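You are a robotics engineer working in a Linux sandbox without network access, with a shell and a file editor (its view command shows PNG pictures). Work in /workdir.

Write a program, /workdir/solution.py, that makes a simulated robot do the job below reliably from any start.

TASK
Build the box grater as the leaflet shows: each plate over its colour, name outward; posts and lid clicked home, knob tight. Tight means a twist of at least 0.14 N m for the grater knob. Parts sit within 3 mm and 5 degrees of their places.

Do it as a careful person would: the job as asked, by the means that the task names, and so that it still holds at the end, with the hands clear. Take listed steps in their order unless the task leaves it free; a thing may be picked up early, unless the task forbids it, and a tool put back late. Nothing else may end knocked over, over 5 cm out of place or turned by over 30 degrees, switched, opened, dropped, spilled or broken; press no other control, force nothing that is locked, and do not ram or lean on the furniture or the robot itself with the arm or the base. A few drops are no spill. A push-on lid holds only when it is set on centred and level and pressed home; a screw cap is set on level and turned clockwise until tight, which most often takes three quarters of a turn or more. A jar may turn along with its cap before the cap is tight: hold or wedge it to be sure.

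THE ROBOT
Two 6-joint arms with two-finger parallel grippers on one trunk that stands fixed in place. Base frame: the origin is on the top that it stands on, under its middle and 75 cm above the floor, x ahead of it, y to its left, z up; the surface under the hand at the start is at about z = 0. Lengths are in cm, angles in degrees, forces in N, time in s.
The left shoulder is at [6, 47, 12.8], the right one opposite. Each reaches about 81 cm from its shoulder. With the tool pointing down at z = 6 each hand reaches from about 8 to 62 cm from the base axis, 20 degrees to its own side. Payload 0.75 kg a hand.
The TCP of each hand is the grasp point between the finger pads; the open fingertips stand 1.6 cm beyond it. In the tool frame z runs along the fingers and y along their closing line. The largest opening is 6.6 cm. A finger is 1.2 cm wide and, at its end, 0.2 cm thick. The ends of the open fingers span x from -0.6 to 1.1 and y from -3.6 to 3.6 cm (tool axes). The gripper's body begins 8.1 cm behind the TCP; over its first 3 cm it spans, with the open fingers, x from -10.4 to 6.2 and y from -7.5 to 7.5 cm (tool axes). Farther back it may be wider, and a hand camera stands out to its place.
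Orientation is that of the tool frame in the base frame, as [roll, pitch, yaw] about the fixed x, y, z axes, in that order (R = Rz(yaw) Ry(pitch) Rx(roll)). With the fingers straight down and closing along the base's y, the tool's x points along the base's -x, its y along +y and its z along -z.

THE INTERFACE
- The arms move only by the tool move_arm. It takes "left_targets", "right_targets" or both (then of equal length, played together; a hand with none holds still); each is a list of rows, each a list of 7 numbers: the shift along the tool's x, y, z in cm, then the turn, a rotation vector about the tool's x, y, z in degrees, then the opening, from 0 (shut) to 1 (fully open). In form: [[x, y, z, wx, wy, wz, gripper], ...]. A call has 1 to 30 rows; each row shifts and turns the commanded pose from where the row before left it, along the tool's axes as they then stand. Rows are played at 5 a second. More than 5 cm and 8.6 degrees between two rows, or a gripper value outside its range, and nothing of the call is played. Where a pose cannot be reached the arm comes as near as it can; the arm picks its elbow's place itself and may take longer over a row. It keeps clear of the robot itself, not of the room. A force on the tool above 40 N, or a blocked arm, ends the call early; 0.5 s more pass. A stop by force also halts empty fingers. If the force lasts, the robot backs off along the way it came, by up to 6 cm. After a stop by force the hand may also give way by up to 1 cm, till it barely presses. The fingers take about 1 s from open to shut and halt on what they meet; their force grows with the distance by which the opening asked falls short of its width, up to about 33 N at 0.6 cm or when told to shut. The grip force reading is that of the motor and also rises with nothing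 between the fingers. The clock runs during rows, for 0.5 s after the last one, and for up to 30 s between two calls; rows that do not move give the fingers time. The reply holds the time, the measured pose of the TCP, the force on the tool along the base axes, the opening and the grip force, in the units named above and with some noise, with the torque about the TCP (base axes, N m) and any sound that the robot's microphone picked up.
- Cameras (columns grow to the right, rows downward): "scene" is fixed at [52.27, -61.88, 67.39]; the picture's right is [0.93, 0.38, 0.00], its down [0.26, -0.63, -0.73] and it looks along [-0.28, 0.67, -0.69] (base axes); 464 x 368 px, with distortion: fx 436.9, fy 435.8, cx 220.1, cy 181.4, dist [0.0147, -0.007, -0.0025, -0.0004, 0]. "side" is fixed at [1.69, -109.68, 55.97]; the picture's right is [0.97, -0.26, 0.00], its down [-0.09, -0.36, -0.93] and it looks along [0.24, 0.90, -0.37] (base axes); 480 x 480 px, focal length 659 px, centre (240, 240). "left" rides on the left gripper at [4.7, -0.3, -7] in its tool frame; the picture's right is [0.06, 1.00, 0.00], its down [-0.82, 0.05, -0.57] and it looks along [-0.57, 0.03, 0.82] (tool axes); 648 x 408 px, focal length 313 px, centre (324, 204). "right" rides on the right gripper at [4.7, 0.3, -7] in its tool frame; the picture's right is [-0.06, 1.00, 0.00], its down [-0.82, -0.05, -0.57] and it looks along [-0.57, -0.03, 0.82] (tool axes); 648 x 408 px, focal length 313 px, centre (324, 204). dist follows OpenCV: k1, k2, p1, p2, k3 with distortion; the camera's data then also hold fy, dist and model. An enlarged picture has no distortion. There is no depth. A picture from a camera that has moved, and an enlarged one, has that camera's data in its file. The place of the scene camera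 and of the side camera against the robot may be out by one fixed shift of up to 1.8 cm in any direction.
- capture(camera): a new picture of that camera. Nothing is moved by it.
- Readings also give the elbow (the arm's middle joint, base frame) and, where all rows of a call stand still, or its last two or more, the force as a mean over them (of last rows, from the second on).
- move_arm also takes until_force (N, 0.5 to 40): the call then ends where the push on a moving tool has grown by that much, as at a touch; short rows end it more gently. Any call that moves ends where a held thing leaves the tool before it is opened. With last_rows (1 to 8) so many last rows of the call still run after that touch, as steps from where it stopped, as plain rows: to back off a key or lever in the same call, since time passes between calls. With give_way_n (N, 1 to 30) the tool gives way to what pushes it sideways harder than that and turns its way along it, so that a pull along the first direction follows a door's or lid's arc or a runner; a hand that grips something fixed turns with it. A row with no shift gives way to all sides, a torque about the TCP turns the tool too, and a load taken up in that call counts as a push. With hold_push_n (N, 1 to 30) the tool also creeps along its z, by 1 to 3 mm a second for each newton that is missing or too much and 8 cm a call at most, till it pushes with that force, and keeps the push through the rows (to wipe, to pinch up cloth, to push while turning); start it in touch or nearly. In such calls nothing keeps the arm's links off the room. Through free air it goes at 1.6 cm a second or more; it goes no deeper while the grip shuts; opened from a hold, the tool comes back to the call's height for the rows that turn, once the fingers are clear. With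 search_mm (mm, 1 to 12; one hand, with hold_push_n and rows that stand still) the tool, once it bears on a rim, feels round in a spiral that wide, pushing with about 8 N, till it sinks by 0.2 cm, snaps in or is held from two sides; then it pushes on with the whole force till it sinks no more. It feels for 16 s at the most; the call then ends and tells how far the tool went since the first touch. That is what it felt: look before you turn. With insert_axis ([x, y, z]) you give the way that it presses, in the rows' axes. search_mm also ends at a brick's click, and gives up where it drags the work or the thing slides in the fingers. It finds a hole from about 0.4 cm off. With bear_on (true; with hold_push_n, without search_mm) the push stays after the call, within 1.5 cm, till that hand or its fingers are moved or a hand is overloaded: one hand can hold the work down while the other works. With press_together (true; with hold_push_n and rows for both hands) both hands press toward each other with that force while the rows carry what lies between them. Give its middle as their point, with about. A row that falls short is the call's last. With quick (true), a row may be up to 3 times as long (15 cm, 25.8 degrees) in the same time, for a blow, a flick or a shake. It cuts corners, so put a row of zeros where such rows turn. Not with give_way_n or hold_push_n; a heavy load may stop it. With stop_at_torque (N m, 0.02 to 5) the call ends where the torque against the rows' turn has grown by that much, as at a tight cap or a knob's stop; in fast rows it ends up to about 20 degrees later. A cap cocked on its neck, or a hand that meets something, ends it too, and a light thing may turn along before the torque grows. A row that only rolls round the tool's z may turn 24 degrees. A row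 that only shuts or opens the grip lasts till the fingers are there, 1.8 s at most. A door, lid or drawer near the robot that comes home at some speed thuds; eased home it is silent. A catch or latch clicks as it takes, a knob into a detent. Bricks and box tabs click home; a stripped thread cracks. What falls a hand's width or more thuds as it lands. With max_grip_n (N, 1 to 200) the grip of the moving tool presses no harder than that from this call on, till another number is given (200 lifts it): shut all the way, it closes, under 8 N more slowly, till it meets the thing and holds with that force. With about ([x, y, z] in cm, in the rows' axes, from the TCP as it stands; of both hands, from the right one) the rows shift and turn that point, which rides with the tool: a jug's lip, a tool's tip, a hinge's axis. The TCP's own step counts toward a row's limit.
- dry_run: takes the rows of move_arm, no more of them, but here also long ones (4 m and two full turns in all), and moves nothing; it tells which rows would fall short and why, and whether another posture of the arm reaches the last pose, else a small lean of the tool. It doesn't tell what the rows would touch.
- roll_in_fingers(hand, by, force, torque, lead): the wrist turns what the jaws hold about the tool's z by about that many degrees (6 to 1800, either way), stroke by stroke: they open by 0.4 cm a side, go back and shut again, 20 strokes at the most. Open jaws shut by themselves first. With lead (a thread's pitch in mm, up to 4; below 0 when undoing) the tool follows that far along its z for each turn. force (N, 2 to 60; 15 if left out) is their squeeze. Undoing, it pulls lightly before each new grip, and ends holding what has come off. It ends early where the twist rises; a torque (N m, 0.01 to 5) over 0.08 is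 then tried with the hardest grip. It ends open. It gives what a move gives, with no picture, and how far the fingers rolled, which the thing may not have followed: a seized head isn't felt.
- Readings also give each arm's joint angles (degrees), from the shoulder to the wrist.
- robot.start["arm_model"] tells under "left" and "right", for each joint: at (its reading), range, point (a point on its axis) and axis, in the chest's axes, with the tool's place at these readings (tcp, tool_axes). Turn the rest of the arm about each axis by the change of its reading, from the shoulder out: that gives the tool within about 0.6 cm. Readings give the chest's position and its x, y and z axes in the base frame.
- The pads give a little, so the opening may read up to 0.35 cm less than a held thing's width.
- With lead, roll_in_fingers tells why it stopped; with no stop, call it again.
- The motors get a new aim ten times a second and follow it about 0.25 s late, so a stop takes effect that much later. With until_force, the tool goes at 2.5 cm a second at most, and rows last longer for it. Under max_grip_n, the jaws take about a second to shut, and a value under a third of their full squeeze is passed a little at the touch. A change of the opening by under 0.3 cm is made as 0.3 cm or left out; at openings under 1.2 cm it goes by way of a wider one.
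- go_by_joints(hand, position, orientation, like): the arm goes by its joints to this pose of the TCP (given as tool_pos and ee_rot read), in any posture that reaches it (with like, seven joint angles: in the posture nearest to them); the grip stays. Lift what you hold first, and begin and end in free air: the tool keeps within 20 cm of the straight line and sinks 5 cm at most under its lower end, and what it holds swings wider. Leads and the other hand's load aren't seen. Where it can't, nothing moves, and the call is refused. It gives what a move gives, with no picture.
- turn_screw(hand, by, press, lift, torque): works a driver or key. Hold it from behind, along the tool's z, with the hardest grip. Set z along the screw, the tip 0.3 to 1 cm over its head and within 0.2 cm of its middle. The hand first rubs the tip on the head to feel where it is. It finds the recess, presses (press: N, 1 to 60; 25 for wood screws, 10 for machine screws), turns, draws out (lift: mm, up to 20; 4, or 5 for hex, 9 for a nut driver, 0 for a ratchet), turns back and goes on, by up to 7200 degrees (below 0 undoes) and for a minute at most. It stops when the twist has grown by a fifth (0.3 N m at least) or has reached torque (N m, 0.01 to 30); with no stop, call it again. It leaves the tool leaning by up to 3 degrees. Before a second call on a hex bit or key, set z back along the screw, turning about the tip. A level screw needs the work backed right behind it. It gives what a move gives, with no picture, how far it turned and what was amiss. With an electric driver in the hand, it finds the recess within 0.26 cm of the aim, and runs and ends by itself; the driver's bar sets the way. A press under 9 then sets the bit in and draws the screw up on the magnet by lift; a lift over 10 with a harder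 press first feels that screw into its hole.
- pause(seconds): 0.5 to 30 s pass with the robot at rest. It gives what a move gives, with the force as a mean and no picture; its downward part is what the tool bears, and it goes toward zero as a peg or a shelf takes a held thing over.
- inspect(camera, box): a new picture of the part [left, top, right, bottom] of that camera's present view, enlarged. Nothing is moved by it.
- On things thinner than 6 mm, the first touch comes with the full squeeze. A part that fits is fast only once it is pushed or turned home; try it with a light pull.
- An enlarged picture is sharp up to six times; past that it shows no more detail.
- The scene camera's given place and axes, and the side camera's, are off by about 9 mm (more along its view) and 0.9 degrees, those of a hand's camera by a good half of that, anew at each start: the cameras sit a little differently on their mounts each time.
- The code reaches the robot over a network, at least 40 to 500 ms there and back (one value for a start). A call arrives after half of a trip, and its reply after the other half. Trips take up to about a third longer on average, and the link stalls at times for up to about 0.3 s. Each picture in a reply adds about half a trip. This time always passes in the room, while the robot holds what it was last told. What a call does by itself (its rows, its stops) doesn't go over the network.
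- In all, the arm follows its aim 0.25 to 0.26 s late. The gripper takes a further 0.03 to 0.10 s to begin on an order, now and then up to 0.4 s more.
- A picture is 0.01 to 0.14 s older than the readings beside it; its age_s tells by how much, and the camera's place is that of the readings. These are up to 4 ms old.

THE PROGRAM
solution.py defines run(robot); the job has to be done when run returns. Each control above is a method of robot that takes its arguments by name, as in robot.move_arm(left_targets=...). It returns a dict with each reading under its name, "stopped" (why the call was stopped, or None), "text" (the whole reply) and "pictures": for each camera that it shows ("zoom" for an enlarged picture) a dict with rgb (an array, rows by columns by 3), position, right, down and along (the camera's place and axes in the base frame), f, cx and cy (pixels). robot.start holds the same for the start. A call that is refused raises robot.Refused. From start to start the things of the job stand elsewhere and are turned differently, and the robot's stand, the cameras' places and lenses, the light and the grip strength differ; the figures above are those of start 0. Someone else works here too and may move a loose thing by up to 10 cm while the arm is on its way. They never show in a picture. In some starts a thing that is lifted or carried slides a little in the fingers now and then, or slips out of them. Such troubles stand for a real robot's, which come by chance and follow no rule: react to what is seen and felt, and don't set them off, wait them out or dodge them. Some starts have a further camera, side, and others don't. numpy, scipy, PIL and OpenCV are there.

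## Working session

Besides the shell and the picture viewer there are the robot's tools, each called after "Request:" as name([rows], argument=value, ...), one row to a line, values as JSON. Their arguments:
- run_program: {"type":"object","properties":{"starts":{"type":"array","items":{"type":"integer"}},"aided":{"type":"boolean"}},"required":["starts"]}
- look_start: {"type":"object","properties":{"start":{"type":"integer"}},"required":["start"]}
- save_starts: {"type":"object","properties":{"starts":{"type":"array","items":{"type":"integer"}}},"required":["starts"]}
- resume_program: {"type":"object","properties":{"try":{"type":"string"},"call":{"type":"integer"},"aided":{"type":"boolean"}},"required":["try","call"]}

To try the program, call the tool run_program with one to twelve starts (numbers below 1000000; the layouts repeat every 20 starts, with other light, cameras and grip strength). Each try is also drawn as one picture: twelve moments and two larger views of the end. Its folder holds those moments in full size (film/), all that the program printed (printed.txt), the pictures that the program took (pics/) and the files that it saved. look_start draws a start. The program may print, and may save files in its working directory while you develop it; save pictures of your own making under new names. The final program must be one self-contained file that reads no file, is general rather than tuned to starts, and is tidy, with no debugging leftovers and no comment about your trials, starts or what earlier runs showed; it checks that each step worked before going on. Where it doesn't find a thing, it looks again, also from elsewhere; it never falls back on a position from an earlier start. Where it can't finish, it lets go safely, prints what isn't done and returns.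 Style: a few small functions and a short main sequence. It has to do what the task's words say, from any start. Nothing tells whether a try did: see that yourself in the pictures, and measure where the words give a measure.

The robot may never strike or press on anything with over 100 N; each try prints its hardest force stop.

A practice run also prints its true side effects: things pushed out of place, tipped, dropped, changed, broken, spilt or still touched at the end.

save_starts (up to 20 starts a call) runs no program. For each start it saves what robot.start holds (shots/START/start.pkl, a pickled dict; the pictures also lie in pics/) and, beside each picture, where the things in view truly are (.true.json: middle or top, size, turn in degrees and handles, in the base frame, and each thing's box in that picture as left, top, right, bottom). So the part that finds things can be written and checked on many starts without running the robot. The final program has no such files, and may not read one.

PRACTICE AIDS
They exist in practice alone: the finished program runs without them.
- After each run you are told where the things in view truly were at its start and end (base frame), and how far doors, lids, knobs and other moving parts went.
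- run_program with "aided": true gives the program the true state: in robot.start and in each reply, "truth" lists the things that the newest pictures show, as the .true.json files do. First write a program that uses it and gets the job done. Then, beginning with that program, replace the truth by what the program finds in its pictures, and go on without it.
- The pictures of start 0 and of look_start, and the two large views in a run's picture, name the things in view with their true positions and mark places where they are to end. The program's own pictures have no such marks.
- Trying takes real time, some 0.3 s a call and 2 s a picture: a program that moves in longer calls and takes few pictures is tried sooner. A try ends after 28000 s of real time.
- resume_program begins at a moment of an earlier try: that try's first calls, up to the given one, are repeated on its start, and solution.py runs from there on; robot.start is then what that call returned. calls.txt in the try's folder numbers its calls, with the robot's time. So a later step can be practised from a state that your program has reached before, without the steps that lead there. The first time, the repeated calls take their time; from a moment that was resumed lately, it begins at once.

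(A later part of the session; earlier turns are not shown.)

```bash
cd /workdir; ls; ls dev; wc -l dev/*.py; cat dev/lib.py
```

```text
dev
pics
runs
shots
solution.py
start0
__pycache__
err.pkl
job.py
kin.py
lib.py
m1.png
m2.png
meas.py
mont.py
mot.py
plot.py
s1_1.pkl
t1.py
t2.py
t3.py
t4.py
t5.py
t6.py
t7.py
t8.py
tab.py
vis.py
   32 dev/job.py
   40 dev/kin.py
   82 dev/lib.py
   29 dev/meas.py
   12 dev/mont.py
  223 dev/mot.py
    9 dev/plot.py
    8 dev/t1.py
    9 dev/t2.py
   31 dev/t3.py
   16 dev/t4.py
   21 dev/t5.py
   13 dev/t6.py
   47 dev/t7.py
   19 dev/t8.py
    9 dev/tab.py
  121 dev/vis.py
  721 total
import numpy as np, pickle, cv2
from scipy.spatial.transform import Rotation as Rot
np.set_printoptions(precision=2,suppress=True,linewidth=170)
inv=np.linalg.inv
def rot(v): return cv2.Rodrigues(np.radians(np.asarray(v,float)))[0]
def rvec(R): return Rot.from_matrix(R).as_rotvec(degrees=True)
def pose(p=(0,0,0),R=None):
    T=np.eye(4); T[:3,3]=p
    if R is not None: T[:3,:3]=R
    return T
def unit(v): v=np.asarray(v,float); return v/np.linalg.norm(v)
def frame(z,x):
    z=unit(z); x=unit(np.asarray(x,float)-np.dot(x,z)*z); return np.c_[x,np.cross(z,x),z]
def down(yaw=180,tilt=0):
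    "tool down, camera side towards azimuth yaw; tilt>0 leans the fingers away from the camera side"
    return rot([0,0,yaw])@rot([0,tilt,0])@np.diag([1.,-1,-1])
LIM=np.array([[-175,175],[-104,70],[2,178],[-175,175],[-105,126],[-175,175.]])
SH={'left':np.array([6,47,12.8]),'right':np.array([6,-47,12.8])}
def ik(side,T,flip=False):
    w=T[:3,3]-19.98*T[:3,2]-SH[side]
    q1=np.degrees(np.arctan2(w[1],w[0])); r=np.hypot(w[0],w[1]); D=np.hypot(r,w[2]); a=np.hypot(5.95,30); o=np.degrees(np.arctan2(5.95,30))
    c=(D*D-a*a-900)/(60*a)
    if abs(c)>1: return None
    e=np.arccos(c); q3=np.degrees(e)+o
    q2=np.degrees(np.arctan2(r,w[2])-np.arctan2(30*np.sin(e),a+30*c))-o
    M=(rot([0,0,q1])@rot([0,q2+q3,0])).T@T[:3,:3]
    q4,q5,q6=Rot.from_matrix(M).as_euler('ZYZ',degrees=True)
    if flip: q4,q5,q6=q4%360-180,-q5,q6%360-180
    s=1 if side=='right' else -1
    return np.array([s*q1,q2,q3,s*q4,q5,s*q6])
def fk(side,q,pts=False):
    s=1 if side=='right' else -1
    A=pose(SH[side],rot([0,0,s*q[0]])@rot([0,q[1],0]))@pose([5.95,0,30],rot([0,q[2],0]))
    B=A@pose([0,0,30],rot([0,0,s*q[3]])@rot([0,q[4],0])@rot([0,0,s*q[5]]))
    T=B@pose([0,0,19.98])
    return (T,A[:3,3],B[:3,3]) if pts else T
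def margin(side,T,flip=False):
    q=ik(side,T,flip)
    return -99 if q is None else min((q-LIM[:,0]).min(),(LIM[:,1]-q).min())
def rd(r,side): return pose(r[side+'_tool_pos'],Rot.from_euler('xyz',r[side+'_ee_rot'],degrees=True).as_matrix())
def rows(A,B,g,step=3.,turn=7.,n=None):
    d=B[:3,3]-A[:3,3]; w=rvec(A[:3,:3].T@B[:3,:3])
    n=n or max(1,int(np.ceil(max(np.linalg.norm(d)/step,np.linalg.norm(w)/turn))))
    return [[*((A[:3,:3]@rot(w*i/n)).T@d/n),*(w/n),g] for i in range(n)]
class Arm:
    def __init__(s,robot,side):
        s.robot=robot; s.side=side; s.g=1.; s.take(robot.start)
    def take(s,r):
        s.r=r; s.T=rd(r,s.side); s.q=np.array(r[s.side+'_joint angles'])[[0,1,3,4,5,6]]; s.F=np.array(r[s.side+'_force']); return r
    def play(s,R,**k):
        R=[[float(x) for x in r] for r in R]
        for i in range(0,len(R),30):
            r=s.take(s.robot.move_arm(**{s.side+'_targets':R[i:i+30]},**k))
            if r['stopped']: print('stopped',r['stopped']); break
        for key in r:
            if 'reach' in key or 'sound' in key or 'hear' in key: print(key,r[key])
        return r
    def go(s,T,step=3.,**k): return s.play(rows(s.T,T,s.g,step),**k)
    def err(s,T): return np.r_[T[:3,3]-s.T[:3,3],rvec(T[:3,:3]@s.T[:3,:3].T)]
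    def grip(s,g,**k): s.g=g; return s.play([[0,0,0,0,0,0,g]],**k)
def cam(p): return pose(p['position'],Rot.from_matrix(np.c_[p['right'],p['down'],p['along']]).as_matrix())
def proj(p,X,C=None):
    C=cam(p) if C is None else C
    x=(np.atleast_2d(X)-C[:3,3])@C[:3,:3]
    return x[:,:2]/x[:,2:]*p['f']+[p['cx'],p['cy']]
def truth(r,name): return [t for t in r['truth'] if name in t['name']]
def tpose(t,dy=0): return pose(t['centre'],rot([0,0,t['yaw']+dy]))
def mount(start,side): return inv(rd(start,side))@cam(start['pictures'][side])
def view(M,target,dist,yaw,tilt,row=90):
    "tool pose that shows target at the given picture row"
    R=down(yaw,tilt); d=unit([0,(row-204)/313,1])*dist
    return pose(np.array(target)-R@(M[:3,:3]@d+M[:3,3]),R)
def jrows(side,A,B,g,flip=False):
    a,b=ik(side,A,flip),ik(side,B,flip)
    for n in range(1,200):
        P=[A]+[fk(side,a+(b-a)*i/n) for i in range(1,n)]+[B]
        R=[rows(P[i],P[i+1],g,n=1)[0] for i in range(n)]
        if max(np.linalg.norm(r[:3]) for r in R)<4 and max(np.linalg.norm(r[3:6]) for r in R)<8: return R
def zoom(robot,arm,M,X,half):
    C=arm.T@M; x=(np.array(X)-C[:3,3])@C[:3,:3]; u=x[:2]/x[2]*313+[324,204]; h=half/x[2]*313
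    b=[max(0,u[0]-h*1.588),max(0,u[1]-h),min(648,u[0]+h*1.588),min(408,u[1]+h)]
    return robot.inspect(camera=arm.side,box=[int(v) for v in b])['pictures']['zoom']
```

```bash
cd /workdir; cat dev/vis.py
```

```text
from lib import *
import cv2
def twist(x): return pose(x[:3],rot(x[3:]))
def untwist(T): return np.r_[T[:3,3],rvec(T[:3,:3])]
def apply(T,X): return np.asarray(X,float)@T[:3,:3].T+T[:3,3]
def spin(a,p=(0,0,0)): return pose(p,rot([0,0,a]))
def carry(T):
    "maps a small motion in a frame to the same motion in the frame in which that frame has the pose T"
    R=T[:3,:3]; A=np.zeros((6,6)); A[:3,:3]=A[3:,3:]=R; A[:3,3:]=np.radians(np.cross(T[:3,3],R.T).T); return A
def doubt(sig,at=np.eye(4)): A=carry(at); return A@np.diag(np.square(sig))@A.T
class View:
    def __init__(s,p,C=None,mask=None):
        s.rgb=p['rgb']; s.f=p['f']; s.c=np.array([p['cx'],p['cy']])-.5; s.C=cam(p) if C is None else C
        s.img=np.sqrt(s.rgb.astype(np.float32)+4); s.mask=mask
    def px(s,X):
        x=(X-s.C[:3,3])@s.C[:3,:3]; z=np.maximum(x[...,2:],.5); return x[...,:2]/z*s.f+s.c
    def inside(s,u,m=2):
        ok=((u>m)&(u<np.array(s.rgb.shape[1::-1])-1-m)).all(-1)
        if s.mask is not None: ok&=look(s.mask,(u-s.c)/s.f*313+[324,204])==0
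        return ok
    def hue(s,h,w,sat,val=40):
        H,S,V=np.moveaxis(cv2.cvtColor(cv2.GaussianBlur(s.rgb,(0,0),1).astype(np.float32)/255,cv2.COLOR_RGB2HSV),-1,0)
        return np.exp(-(((H-h+180)%360-180)/w)**4)*np.clip((S-sat)*8+.5,0,1)*np.clip(V*255/val-.5,0,1)
def look(m,u):
    u=np.rint(u).astype(int); return m[np.clip(u[...,1],0,m.shape[0]-1),np.clip(u[...,0],0,m.shape[1]-1)]
def loop(P): P=np.asarray(P,float); return list(zip(P,np.roll(P,-1,0)))
def rect(hx,hy,z,x=0,y=0): return loop([(x-hx,y-hy,z),(x+hx,y-hy,z),(x+hx,y+hy,z),(x-hx,y+hy,z)])
def ring(r,z,n=16): a=np.arange(n)*2*np.pi/n; return loop(np.c_[np.cos(a),np.sin(a),0*a]*r*1.013+[0,0,z])
def uprights(E,z): return [(a,[a[0],a[1],z]) for a,b in E]
def fourfold(E): return [apply(spin(90*k),e) for k in range(4) for e in E]
def block(hx,hy,z0,z1,x=0,y=0): return np.array([[1,0,0,-x-hx],[-1,0,0,x-hx],[0,1,0,-y-hy],[0,-1,0,y-hy],[0,0,1,-z1],[0,0,-1,z0]],float)
def drum(r,z0,z1): a=np.arange(12)*np.pi/6; return np.r_[np.c_[np.cos(a),np.sin(a),0*a,0*a-.96*r],[[0,0,1,-z1],[0,0,-1,z0]]]
class Shape:
    def __init__(s,edges,solids,drums=(),piece=1.5):
        s.E=np.array([(a+(b-a)*i/n,a+(b-a)*(i+1)/n) for a,b in np.array(edges,float) for n in [int(np.ceil(np.linalg.norm(b-a)/piece))] for i in range(n)])
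        s.solids=list(solids)+[drum(*d) for d in drums]; s.drums=drums
    def edges(s,eye):
        side=unit([-eye[1],eye[0],0]); E=[s.E]
        for r,z0,z1 in s.drums:
            c=r/np.hypot(*eye[:2]); n=unit([eye[0],eye[1],0])*c
            for p in (r*(n+side*np.sqrt(1-c*c)),r*(n-side*np.sqrt(1-c*c))) if c<1 else ():
                E.append([(p+[0,0,z0],p+[0,0,(z0+z1)/2]),(p+[0,0,(z0+z1)/2],p+[0,0,z1])])
        return np.concatenate(E)
    def at(s,T): return [P@inv(T) for P in s.solids]
def hidden(X,eye,solids,grow=-.01):
    out=np.zeros(len(X),bool)
    for P in solids:
        a=X@P[:,:3].T+P[:,3]-grow; d=(eye-X)@P[:,:3].T+1e-9; t=-a/d
        out|=np.maximum(np.where(d<0,t,0).max(1),0)<np.where(d>0,t,1).min(1).clip(None,1)
    return out
def seen(shape,v,T,others=()):
    eye=apply(inv(T),v.C[:3,3]); E=shape.edges(eye); W=apply(T,E); u=v.px(W); ok=v.inside(u).all(1)&(np.linalg.norm(u[:,1]-u[:,0],axis=1)>3)
    for f in (.15,.85):
        ok&=~hidden(E[:,0]*f+E[:,1]*(1-f),eye,shape.solids)&~hidden(W[:,0]*f+W[:,1]*(1-f),v.C[:3,3],list(others)+getattr(v,'solids',[]))
    return E[ok]
def trace(shape,v,T,cov,others,K=6):
    "for each visible piece of edge: how a motion shifts it, and the offsets (cm) and strengths of the edges near it"
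    E=seen(shape,v,T,others)
    if not len(E): return np.zeros((0,6)),np.zeros((0,K)),np.zeros((0,K)),np.zeros(0)
    m=E.mean(1); eye=apply(inv(T),v.C[:3,3]); n=np.cross(E[:,1]-E[:,0],m-eye); n/=np.linalg.norm(n,axis=1)[:,None]
    J=np.c_[n,np.radians(np.cross(m,n))]; pix=np.linalg.norm(m-eye,axis=1)/v.f
    reach=3*np.sqrt(np.einsum('ij,jk,ik->i',J,cov,J))+.08+2*pix
    step=max(.7*pix.mean(),reach.max()/60); s=np.arange(-reach.max()-2*step,reach.max()+2*step,step)
    f=np.linspace(.1,.9,9)[:,None,None]; X=(E[:,None,None,0]*f+E[:,None,None,1]*(1-f))+s[:,None]*n[:,None,None]
    u=v.px(apply(T,X)).astype(np.float32); blur=max(.8,.8*step/pix.mean(),.015/pix.mean())
    c=cv2.remap(cv2.GaussianBlur(v.img,(0,0),blur),u.reshape(-1,len(s),2),None,cv2.INTER_LINEAR,borderMode=cv2.BORDER_REPLICATE).reshape(len(E),9,len(s),3).mean(1)
    g=np.linalg.norm(c[:,2:]-c[:,:-2],axis=2)*blur*pix.mean()/step; a,b,d=g[:,:-2],g[:,1:-1],g[:,2:]; s=s[2:-2]
    w=b**2/(b**2+.3**2)*(b/(b+.6))**.5*((b>a)&(b>=d)&(abs(s)<reach[:,None]))
    at=s+step*np.clip(.5*(a-d)/np.minimum(a-2*b+d,-1e-6),-1,1); k=np.argsort(-w,1)[:,:K]
    return J,np.take_along_axis(at,k,1),np.take_along_axis(w,k,1),np.maximum(.03,.7*pix)
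def fit(shape,views,T,cov,others=(),rounds=(1,.25,.06,0),tries=4000):
    rng=np.random.default_rng(0); x=np.zeros(6); info=inv(cov); post=cov; share=0; n=0
    for k in rounds:
        J,at,w,sig=map(np.concatenate,zip(*[trace(shape,v,T@twist(x),cov*k*k,others) for v in views]))
        n=len(J)
        if n<4: return Fit(T,cov,0,n)
        wide=np.sqrt(np.einsum('ij,jk,ik->i',J,cov*k*k,J))
        def agree(D,s):
            return w*np.exp(-.5*((at-(D@J.T)[...,None])/s[:,None])**2)
        def score(D,s): return agree(D,s).max(2).sum(1)-.25*np.einsum('ij,jk,ik->i',D+x,info,D+x)
        D=np.r_[np.zeros((1,6)),rng.multivariate_normal(np.zeros(6),cov*k*k*1.3,int(tries*k))]
        D=D[np.r_[0,np.argsort(-score(D,np.hypot(sig,wide*.15)))[:60]]]
        for a in (.2,.15,.1,.07,.05,.03,.02,.01,0,0):
            s=np.hypot(sig,wide*a) ; p=agree(D,s*1.5)**2; p/=p.sum(2,keepdims=True)+.02
            W=p.sum(2)/s**2/2; post=inv(np.einsum('mi,ij,ik->mjk',W,J,J,optimize=True)+info)
            D=np.einsum('mjk,mk->mj',post,((p*at).sum(2)/s**2/2)@J-info@x)
        best=score(D,np.hypot(sig*1.5,wide*.05)).argmax(); x=untwist(twist(x)@twist(D[best])); post=post[best]
        share=(agree(D[best:best+1],sig*1.5).max(2)>.2).mean()
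    return Fit(T@twist(x),post,share,n)
from collections import namedtuple
Fit=namedtuple('Fit','T cov share n')
def sweep(v,marks,poses):
    "the pose at which the marks (points with a map of their look) agree best"
    P=np.array(poses); total=0
    for X,m in marks:
        u=v.px(np.einsum('pij,nj->pni',P[:,:3,:3],X)+P[:,None,:3,3]); total=total+(look(m,u)*v.inside(u)).mean(1)
    k=total.argmax(); return P[k],total[k]/len(marks)
def grid(c,r,step,yaws):
    o=np.arange(-r,r+.01,step); R=[rot([0,0,a]) for a in yaws]; return [pose(np.add(c,(x,y,0)),q) for x in o for y in o for q in R]
def patch(xs,ys,zs): return np.stack(np.meshgrid(xs,ys,zs),-1).reshape(-1,3).astype(float)
HUES={'blue':(216,20,.42),'yellow':(52,10,.5),'red':(358,14,.4),'orange':(26,10,.62),'green':(105,28,.45)}
SIDES=['blue','yellow','red','orange']
BASE=Shape(rect(6.6,6.6,2.95)+rect(3.02,3.02,2.95)+fourfold(rect(.94,.94,2.95,4.5,4.5)+[rect(.65,2.8,3.02,5.96)[i] for i in (0,2,3)]
   +[((6.6,y,2.9),(6.6,y,.4)) for y in (-2.8,2.8,6.58)]),[block(6.58,6.58,0,2.95)],piece=2)
def find_base(v,c,r=8,yaws=range(-12,13,6)):
    dark=np.clip(1.6-cv2.GaussianBlur(v.rgb,(0,0),1).max(2)/100,0,1)
    marks=[(apply(spin(90*k),patch([5.6,6.3],[-2,0,2],[3])),cv2.GaussianBlur(v.hue(*HUES[n]),(0,0),3)) for k,n in enumerate(SIDES)]
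    marks+=[(patch([-5.5,-3.5,3.5,5.5],[-5.5,-3.5,3.5,5.5],[3]),dark),(np.concatenate([apply(spin(90*k),patch([4.2],[-2,0,2],[3])) for k in range(4)]),dark)]
    return sweep(v,marks,grid([c[0],c[1],0],r,.5,yaws))
def overlay(v,items,others=()):
    im=np.ascontiguousarray(v.rgb[...,::-1])
    for k,(shape,T) in enumerate(items):
        for a,b in v.px(apply(T,seen(shape,v,T,others)))*16 if len(seen(shape,v,T,others)) else []:
            cv2.line(im,tuple(a.astype(int)),tuple(b.astype(int)),[(255,0,255),(255,255,0),(0,255,0)][min(k,2)],1,cv2.LINE_AA,4)
    return im

def join(*parts):
    S=object.__new__(Shape); S.E=np.concatenate([apply(T,s.E) for s,T in parts]); S.solids=[P for s,T in parts for P in s.at(T)]; S.drums=(); return S
_rib=[(.9,-.3,16),(.5,-.3,16),(.5,.3,16),(.9,.3,16),(.9,.9,16),(.3,.9,16)]
POST=Shape(fourfold([((.88,.88,0),(.88,.88,16)),((.9,.3,1.6),(.9,.3,16)),((.9,-.3,1.6),(.9,-.3,16)),((.88,-.88,.04),(.88,.88,.04))]+list(zip(_rib,_rib[1:]))),
   [block(.5,.5,0,16),block(.87,.87,.05,1.6)]+[block(.28,.28,0,16,x,y) for x in (-.59,.59) for y in (-.59,.59)],piece=1.6)
```

```bash
cd /workdir; cat dev/mot.py
```

```text
from vis import *
from scipy.optimize import least_squares
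from scipy.spatial import ConvexHull
import time
def hull(P): return np.unique(ConvexHull(P).equations.round(6),axis=0)
class Trouble(Exception): pass
class NoWay(Trouble): pass
def between(A,B,n): 
    w=rvec(A[:3,:3].T@B[:3,:3]); return [pose(A[:3,3]+(B[:3,3]-A[:3,3])*f,A[:3,:3]@rot(w*f)) for f in np.arange(1,n+1)/n]
def lift(T,h,x=0,y=0): return pose([x,y,h])@T
def balls(side,q,gap=6.6):
    "spheres (x, y, z, radius) that cover the hand and the arm"
    T,el,w=fk(side,q,True); g=gap/2
    hand=[(0,s*(g+y),z,r) for s in (-1,1) for y,z,r in ((.3,.8,.9),(.7,-1,1.2),(1.2,-3.5,1.8),(1.4,-6.2,2.2))]
    hand+=[(x,y,-10.3,2.8) for x in (3.6,-.5) for y in (-5,0,5)]+[(-4.5,0,-10.5,3.2),(-7.8,0,-11,3.4),(4.7,0,-7.5,1.3),(0,0,-15,4.5),(0,0,-20,4.5)]
    hand=np.array(hand); f=np.array([.2,.4,.6,.8,1])[:,None]
    return np.r_[np.c_[apply(T,hand[:,:3]),hand[:,3]],np.c_[w+(el-w)*f,[4]*5],np.c_[SH[side]+30*f*(rot([0,0,q[0]*(1 if side=='right' else -1)])@rot([0,q[1],0]))[:,2],[3.5]*5]]
def room(B,solids):
    P=np.concatenate(solids); return (np.maximum.reduceat(B[:,:3]@P[:,:3].T+P[:,3],np.cumsum([0]+[len(p) for p in solids[:-1]]),1)-B[:,3:]).min()
STIFF=np.array([1.3,4.28,4.06,1.09,1.6,.44]); DRAG=np.array([.3,.19,.18,.08,.07,.31])
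def slope(f,q): return np.array([f(q+d)-f(q-d) for d in np.eye(6)*.05])*10*.573
def yielding(side,q,F,tip):
    "how far the motors' aims must lie beyond the joints to bear the arm and push with F"
    def work(q):
        T,el,w=fk(side,q,True); return 4.87*el[2]+8.03*w[2]+52.2*T[2,2]-6.3*T[2,0]+apply(T,tip)@F
    return slope(work,q)/STIFF
class Arm:
    def __init__(s,robot,side):
        s.robot=robot; s.side=side; s.zero=np.zeros(6); s.bias=np.zeros(6); s.jaw=1.; s.load=np.zeros((0,4)); s.push=np.zeros(3)
        s.mount=mount(robot.start,side); s.take(robot.start); s.aim=s.read; s.lost=True
    def take(s,r):
        s.r=r; s.read=ik(s.side,rd(r,s.side)); s.gap=r[s.side+'_opening']; s.force=np.array(r[s.side+'_force'])
        x=[l for l in r['text'].split('\n') if not l.startswith(('left_','right_','chest','time','left joints','right joints'))]
        if x and r['time']: print('   !',x)
        s.heard='heard' in r['text']
        return r
    @property
    def q(s): return s.read+s.zero
    @property
    def T(s): return fk(s.side,s.q)
    @property
    def eye(s): return s.T@s.mount
    def body(s,q=None,gap=None):
        q=s.q if q is None else q
        return np.r_[balls(s.side,q,6.6*s.jaw if gap is None and s.jaw>.3 else gap or max(s.gap,.1)),np.c_[apply(fk(s.side,q),s.load[:,:3]),s.load[:,3]]]
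    def solids(s):
        g=s.gap/2+.2; T=inv(s.T)
        S=[hull([(x,k*(g+y),z) for z,x0,x1,w in ((1.6,-.7,.8,.3),(-3,-1.5,1.8,1.8),(-6.5,-2,2.6,3.4)) for x in (x0,x1) for y in (0,w)]) for k in (-1,1)]
        S+=[block(3.3,7.5,-14,-8.3,.7),block(4.5,3,-14,-8.1,-6),block(4,4,-24,-12)]
        return [P@T for P in S]
    def sync(s):
        s.aim=s.read+yielding(s.side,s.read,np.zeros(3),np.zeros(3))+s.bias; T=fk(s.side,s.aim); s.lost=False
        s.take(s.robot.go_by_joints(hand=s.side,position=T[:3,3].tolist(),orientation=Rot.from_matrix(T[:3,:3]).as_euler('xyz',degrees=True).tolist()))
    def play(s,aims,**how):
        "aims: joint angles for the motors, one set a row"
        P=[fk(s.side,u) for u in [s.aim]+list(aims)]; R=[]
        for A,B in zip(P,P[1:]): R+=rows(A,B,s.jaw,4.8,8.4)
        R=np.round(R,5).tolist()
        for i in range(0,len(R),30):
            r=s.take(s.robot.move_arm(**{s.side+'_targets':R[i:i+30]},**how))
            if r['stopped']: s.aim=s.read; s.lost=True; return r
        s.aim=aims[-1]
        return r
    def follow(s,Q,F=None,tip=(0,0,0),rest=True,learn=.25,**how):
        at=s.q; aims=[]; way=np.zeros(6)
        for k,q in enumerate(Q):
            way=np.sign(q-at)*(abs(q-at)>.04); at=np.where(way,q,at); sag=yielding(s.side,q,np.zeros(3) if F is None else F[k],tip)
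            calm=q-s.zero+s.bias+sag; aims.append(calm+way*(DRAG+.46*abs(sag)))
        r=s.play(aims+[aims[-1]]*2+[calm]*rest,**how); s.push=np.zeros(3) if F is None else F[-1]
        if F is None and not r['stopped']: s.bias=s.bias+learn*np.clip(Q[-1]-s.q,-.5,.5)*abs(way)
        return r
    def guide(s,steps,tip=(0,0,0),**how):
        "steps: (pose, force at the tip, rows); the motors lead the joints so that the tool pushes with that force"
        Q=[]; F=[s.push]; A=s.T
        for T,f,n in steps:
            Q+=[ik(s.side,P@pose(-np.array(tip))) for P in between(A@pose(tip),T@pose(tip),n)]; F+=list(np.linspace(F[-1],f,n+1)[1:]); A=T
        if any(q is None for q in Q): raise Trouble('out of reach')
        return s.follow(Q,F[1:],tip,**how)
    def line(s,T,step=1.5,**how):
        A=s.T; n=int(max(np.linalg.norm(T[:3,3]-A[:3,3])/step,np.linalg.norm(rvec(A[:3,:3].T@T[:3,:3]))/step/3))+1
        Q=[ik(s.side,P) for P in between(A,T,n)]
        if any(q is None for q in Q): raise Trouble('out of reach')
        return s.follow(Q,**how)
    def settle(s,T,tip=(0,0,0),tol=.12,tries=8,weigh=(1,1,1)):
        E=[]
        for i in range(tries):
            s.line(T); e=(apply(T,tip)-apply(s.T,tip))*weigh; E.append(np.linalg.norm(e))
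            if E[-1]<tol: break
        print('    settle',np.array(E),e)
    def grip(s,jaw,**how):
        s.jaw=jaw; return s.take(s.robot.move_arm(**{s.side+'_targets':[[0,0,0,0,0,0,jaw]]},**how))
    def snap(s,X=None,half=None):
        if X is None: p=s.robot.capture(camera=s.side)['pictures'][s.side]
        else:
            u=apply(inv(s.eye),X); u=u[:,:2]/np.maximum(u[:,2:],1)*313+[324,204]
            lo,hi=u.min(0)-half,u.max(0)+half; h=np.clip(max((hi-lo)/[648,408]),1/6,1)*np.array([324,204])
            c=np.clip((lo+hi)/2,h,[648,408]-h); r=s.robot.inspect(camera=s.side,box=[int(x) for x in np.r_[c-h,c+h]]); p=r['pictures']['zoom']
        v=View(p); N=v.C@inv(s.mount0); v.q=ik(s.side,N); v.side=s.side; v.C=fk(s.side,v.q+s.zero)@s.mount; v.jaw=s.jaw; v.solids=s.solids()+s.mate.solids()
        return v
def slack_of(side,q):
    return -99 if q is None else min((q-LIM[:,0]).min(),(LIM[:,1]-q).min(),q[4]-8,q[2]-22,140-q[2],q[1]+45,(75.5-q[0])*2,q[0]+20)
class Cell:
    def __init__(s,robot):
        s.left,s.right=Arm(robot,'left'),Arm(robot,'right')
        for a in (s.left,s.right): a.mount0=a.mount.copy()
        s.left.mate,s.right.mate=s.right,s.left
        s.things={'table':[block(200,200,-50,0)],'trunk':[block(5,5,0,100,-1,0)],'walls':[block(200,20,0,200,0,78.5)]}
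    def other(s,arm): return s.right if arm is s.left else s.left
    def clearance(s,arm,q,skip=(),gap=None,alone=False):
        B=arm.body(q,gap); d=room(B,[P for k,v in s.things.items() if k not in skip for P in v])
        if alone: return d
        o=arm.mate; key=(o.q.tobytes(),o.jaw,o.gap,len(o.load))
        if getattr(o,'key',0)!=key: o.key,o.spheres=key,o.body()
        O=o.spheres
        return min(d,(np.linalg.norm(B[:,None,:3]-O[:,:3],axis=2)-B[:,None,3]-O[:,3]).min()-1)
    def route(s,arm,T,skip=()):
        a,b=arm.q,ik(arm.side,T)
        if slack_of(arm.side,b)<0: raise NoWay('out of reach')
        ca,cb=s.clearance(arm,a,skip),s.clearance(arm,b,skip)
        if cb<0: raise NoWay('no room there')
        rng=np.random.default_rng(1); A=arm.T
        def leg(p,q):
            n=int((np.abs(p-q)*[1,1,.8,.5,.5,.3]).max()/1.5)+1; return [p+(q-p)*i/n for i in range(1,n+1)]
        def free(Q,need):
            return all(s.clearance(arm,Q[i],skip)>=min(need,ca-.3+need*abs(Q[i]-a).max()/15,cb-.3+need*abs(Q[i]-b).max()/15) for i in rng.permutation(len(Q)))
        def away(P,q,need,k):
            for i in range(20):
                d=rng.normal(0,min(k/6,5),3)+[0,0,rng.uniform(0,min(3+k,18))]-P[:3,2]*rng.uniform(0,min(k/2,12))
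                v=ik(arm.side,pose(P[:3,3]+d,rot(rng.normal(0,min(k/4,12),3))@P[:3,:3]))
                if slack_of(arm.side,v)>0 and free(leg(q,v),need): return v
            return q
        for need in (2,1,.4):
            U,V=[a],[b]
            for k in range(1,25):
                for u,v in [(u,V[-1]) for u in U]+[(U[-1],v) for v in V[:-1]]:
                    if free(leg(u,v),need): return leg(a,u)+leg(u,v)+leg(v,b)
                U.append(away(A,a,need,2*k)); V.append(away(T,b,need,2*k))
        raise NoWay('no free way')
    def travel(s,arm,T,speed=3.5,skip=()):
        if arm.lost: arm.sync()
        a=arm.q; t0=time.process_time(); Q=s.route(arm,T,skip)
        if time.process_time()-t0>2: print('    slow route',round(time.process_time()-t0,1))
        Q=np.array([a]+Q); P=[fk(arm.side,q) for q in Q]
        d=np.r_[0,np.cumsum([max(np.linalg.norm(p[:3,3]-q[:3,3]),np.linalg.norm(rvec(p[:3,:3].T@q[:3,:3]))/2.2)+1e-6 for p,q in zip(P,P[1:])])]
        n=int(d[-1]/speed*1.25)+2; t=np.arange(1,n+1)/n; t=t-np.sin(2*np.pi*t)/(2*np.pi)*.25-0
        t=np.cumsum(np.minimum(1,np.minimum(np.arange(1,n+1),np.arange(n,0,-1))/3)); t/=t[-1]
        r=arm.follow(np.c_[tuple(np.interp(t*d[-1],d,c) for c in Q.T)])
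        if r['stopped']: raise Trouble(r['stopped'])
    def vantage(s,arm,X,dist,yaw,tilt,row=120,need=2.5):
        best=None
        for dy in (0,-12,12,-25,25,-40,40):
            for dt in (0,10,-10,20):
                for dd in (0,4,-3,8):
                    T=view(arm.mount,X,dist+dd,yaw+dy,tilt+dt,row); q=ik(arm.side,T); cost=abs(dy)/12+abs(dt)/10+abs(dd)/3.5
                    if (best is None or cost<best[0]) and slack_of(arm.side,q)>4 and s.clearance(arm,q)>need: best=cost,T
        if best is None: raise Trouble('no place to look from')
        return best[1]
    def look(s,arm,X,yaw,tilt,dist,skip=(),row=105,need=1.8,margin=15):
        X=np.atleast_2d(X); c=X.mean(0); screens=[P for k,v in s.things.items() if k not in skip for P in v]+arm.mate.solids()
        tries=sorted((abs(dy)/15+abs(dt)/12+abs(dd)/4,dy,dt,dd) for dy in range(-60,61,10) for dt in (-20,-10,0,10,20) for dd in (-4,0,3,6,10)); good=[]
        for cost,dy,dt,dd in tries:
            if good and cost>min(good)[0]+1: break
            T=view(arm.mount,c,dist+dd,yaw+dy,tilt+dt,row); q=ik(arm.side,T)
            if slack_of(arm.side,q)>3 and s.clearance(arm,q)>need: good.append((cost+12*hidden(X,(T@arm.mount)[:3,3],screens,.1).mean(),len(good),T,(dy,dt,dd)))
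        for cost,_,T,d in sorted(good)[:4]:
            try: s.travel(arm,T)
            except NoWay: continue
            print('    look',arm.side,d,round(cost,1)); return arm.snap(X,margin)
        raise NoWay('no place to look from')
    def ease(s,arm,poses,skip=(),gap=None):
        Q=[ik(arm.side,T) for T in poses]; slack=min(slack_of(arm.side,q) for q in Q)
        if slack<0: return slack
        load,arm.load=arm.load,np.zeros((0,4)); c=min(s.clearance(arm,q,skip,gap,True) for q in Q); arm.load=load
        return min(slack/8,c,2)
    def park(s,arm):
        sg=1 if arm is s.left else -1
        s.travel(arm,pose([33,sg*31,27],down(180-sg*25,10)))
def corners(hx,hy,z0,z1): return patch([-hx,hx],[-hy,hy],[z0,z1])
def calibrate(cell,sights,B):
    arms=[cell.left,cell.right]
    def miss(x):
        out=[x[:24]/np.tile([1,.4,.4,2,2,3,.4,.4,.4,.4,.4,.4],2)]
        for side,q,M,W in sights:
            k=12*(side=='right'); a=arms[k//12]
            out.append(W@untwist(inv(fk(side,q+x[k:k+6])@a.mount0@twist(x[k+6:k+12])@M)@spin(x[26],[*x[24:26],0])))
        return np.concatenate(out)
    r=least_squares(miss,np.r_[np.zeros(24),B[:2,3],rvec(B[:3,:3])[2]],loss='soft_l1',f_scale=2); x=r.x
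    for k,a in zip((0,12),arms): a.zero=x[k:k+6]; a.mount=a.mount0@twist(x[k+6:k+12])
    print('cal',x[:12],x[12:24],x[24:],np.abs(r.fun[24:]).reshape(-1,6).max(1))
    return spin(x[26],[*x[24:26],0])
def sight(v,B):
    F=fit(BASE,[v],B,doubt([.4,.4,.8,3.5,3.5,3.5],pose([0,0,3])))
    F=fit(BASE,[v],F.T,doubt([.2,.2,.4,2,2,2],pose([0,0,3])),rounds=(.6,.1,0))
    return F,(v.side,v.q,inv(v.C)@F.T,np.linalg.cholesky(inv(F.cov+doubt([.03,.03,.03,.06,.06,.06]))).T)
_n=[0]
def show(name,v,items=(),others=()):
    _n[0]+=1; cv2.imwrite(f'dbg{_n[0]:03d}_{name}.jpg',overlay(v,items,others),[1,92]); v2=object.__new__(View); v2.__dict__={k:x for k,x in v.__dict__.items() if k!='img'}
    pickle.dump((v2,[T for s,T in items]),open(f'dbg{_n[0]:03d}_{name}.pkl','wb'))
def load(f):
    v,T=pickle.load(open(f,'rb')); v.img=np.sqrt(v.rgb.astype(np.float32)+4); return v,T
def state(cell,**k): pickle.dump(dict(k,things=cell.things,arms={a.side:{n:x for n,x in a.__dict__.items() if n not in('robot','r','mate')} for a in (cell.left,cell.right)}),open(k.get('name','state')+'.pkl','wb')); print('STATE',k.get('name'),'time',max(cell.left.r['time'],cell.right.r['time']))
def restore(robot,f):
    d=pickle.load(open(f,'rb')); cell=object.__new__(Cell); cell.things=d['things']
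    for side,x in d['arms'].items():
        a=object.__new__(Arm); a.__dict__=x; a.robot=robot; a.r={'time':0}; a.__dict__.setdefault('push',np.zeros(3)); setattr(cell,side,a)
    cell.left.mate,cell.right.mate=cell.right,cell.left
    return cell,d
def survey(cell):
    L,R=cell.left,cell.right; cell.things['stuff']=[block(22,45,0,17,36,-5)]; cell.things['leaflet']=[block(20,60,0,27,70,0)]
    cell.park(L); sights=[]; B=None
    cell.travel(R,pose([25,-12,29],down(180,5))); v=R.snap(); B,sc=find_base(v,[29,-7],12); F,_=sight(v,B); B=spin(rvec(F.T[:3,:3])[2],[*F.T[:2,3],0]); show('first',v,[(BASE,F.T)]); print(sc,F.share,B[:3,3])
    for arm,plan in ((R,[(170,0),(150,15),(225,25),(285,25),(310,5),(240,-5)]),(L,[(150,15),(110,40),(75,45),(40,20),(95,5)])):
        cell.park(cell.other(arm))
        for yaw,tilt in plan:
            try: cell.travel(arm,cell.vantage(arm,B[:3,3]+[0,0,3],31,yaw,tilt,105,2))
            except Trouble as e: print(e); continue
            v=arm.snap(apply(B,corners(6.6,6.6,0,3)),25)
            F,sg=sight(v,find_base(v,B[:3,3],4)[0]); show('cal',v,[(BASE,F.T)])
            if F.share>.8: sights.append(sg)
    cell.things['leaflet']=[np.r_[block(30,60,0,27,70,0),[[-.81,0,.59,.81*(B[0,3]+17.5)]]]]
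    return calibrate(cell,sights,B)
def rep(a,tag): print(tag,'t',a.r['time'],'T',a.T[:3,3],'F',a.force,'gap',a.gap,'gf',a.r.get(a.side+'_gripper_force'))
def brief(r): print([l for l in r['text'].split('\n') if not l.startswith(('left_','right_','chest','time','left joints','right joints'))])
```

```bash
cd /workdir; cat dev/job.py; echo -----; cat solution.py
```

```text
from mot import *
Z=np.zeros(3); DOWN=np.array([0,0,-1.]); I4=np.eye(4)
def flat(T,z=0): return spin(np.degrees(np.arctan2(T[1,0]-T[0,1],T[0,0]+T[1,1])),[*T[:2,3],z])
def refine(shape,views,T,cov,others=(),name='fit'):
    F=fit(shape,views,T,cov,others); print('    fit',name,untwist(inv(T)@F.T),'sd',np.sqrt(np.diag(F.cov)),round(F.share,2),F.n)
    for v in views: show(name,v,[(shape,F.T)],others)
    return F
def in_hand(arm,shape,H,sig):
    v=arm.snap(); T=v.C@inv(arm.mount); F=refine(shape,[v],T@H,doubt(sig,inv(H)),name='hand')
    return F._replace(T=inv(T)@F.T)
def sight_both(cell,arm,frame,B,shape,F,marks,plan):
    "the other hand looks at the held part over the frame: gives the frame's place and the part's pose in the hand"
    views=[cell.look(arm.mate,marks,*p,skip=('base',)) for p in plan]; P=arm.T@F.T
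    for k,v in enumerate(views):
        G=refine(frame,[v],B,doubt([.3,.3,.1,.3,.3,1.5]),shape.at(P),'frame')
        if k==0: B=flat(G.T)
        v.C=B@inv(G.T)@v.C
    F=refine(shape,views,P,F.cov+doubt([.12,.12,.12,.4,.4,.4],inv(F.T)),frame.at(B),'held')
    return B,inv(arm.T)@F.T
def leaning(S,u,gap,z,a): return S@pose(u*(.95-gap)+[0,0,z],rot([-u[1]*a,u[0]*a,0]))@pose(-u*.9)
WAYS=[np.array([x,y,0]) for y in (-1,1) for x in (1,-1)]
def seat_post(cell,arm,S,H):
    u=max(WAYS,key=lambda u:cell.ease(arm,[leaning(S,u,0,z,12)@inv(H) for z in (-.8,1)])); tip=apply(H,u*.9); print('  way',u)
    def at(gap,z,a): return leaning(S,u,gap,z,a)@inv(H)
    arm.settle(at(.3,.35,11),tip,.15,weigh=(1,1,.5))
    arm.guide([(at(.3,-.3,11),DOWN*1.5,4),(at(-.08,-.45,11),u*.7+DOWN,5),(at(0,-.7,3),u*.3+DOWN*1.5,5),(at(.05,-1.2,0),DOWN*3,4)],tip,rest=False)
    x=untwist(inv(S)@arm.T@H); print('  in',x)
    if x[2]>-.5: return False
    for f in (10,18,24,30):
        arm.guide([(lift(S,-1.7)@inv(H),DOWN*f,3)],H[:3,3],rest=False); print('  push',untwist(inv(S)@arm.T@H),arm.force); heard=arm.heard
        if heard: break
    arm.guide([(arm.T,Z,3)],tip); return heard
-----
import sys; sys.path.insert(0,'/workdir/dev')
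from job import *
def run(robot):
    cell,d=restore(robot,'/workdir/runs/021_start1/s2.pkl'); L,R=cell.left,cell.right; B=d['B']; H=d['H']
    frame=BASE; parts=[(BASE,I4)]
    for k,(x,y) in enumerate(((-4.5,-4.5),(4.5,-4.5),(4.5,4.5),(-4.5,4.5))):
        if k:
            P=pose([42.95,17.05-5*k,.8]); G=pose(P[:3,3]+[0,0,5.5],down(90,55)); L.jaw=.7
            cell.things['posts']=[block(1,1,0,16.8,43,17.1-5*j) for j in range(k,4)]
            cell.travel(L,lift(G,2,0,6)); P=refine(POST,[L.snap()],P,doubt([.2,.2,.05,1,1,3]),[block(2,10,0,2.8,43,9.6)],'post').T
            G=P@pose([0,0,5.5],down(90,55)); L.settle(G); L.grip(0); H=inv(L.T)@P
            L.line(lift(G,3.5),step=.6); L.line(lift(G,4,0,3)); cell.things['posts']=cell.things['posts'][1:]
            L.load=np.c_[apply(H,[[0,0,z] for z in range(1,16,2)]),[1.4]*8]
        S=B@pose([x,y,3]); cell.park(R)
        cell.travel(L,lift(S,2.5)@inv(H)); L.line(lift(S,1)@inv(H))
        F=in_hand(L,POST,H,[.3,.08,.3,.5,3,.5])
        B,H=sight_both(cell,L,frame,B,POST,F,apply(S,np.r_[corners(3,3,0,3),[[0,0,9]]]),[(205,25,22),(300,25,24)]); S=B@pose([x,y,3])
        print('SEAT',seat_post(cell,L,S,H)); L.load=np.zeros((0,4)); L.grip(.6); L.line(lift(L.T,2,0,5))
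        parts.append((POST,pose([x,y,1.4]))); frame=join(*parts); cell.things['base']=[P@inv(B) for P in [block(6.6,6.6,0,3)]+[block(.9,.9,0,17.4,*T[:2,3]) for _,T in parts[1:]]]
    state(cell,B=B,name='s3')
```

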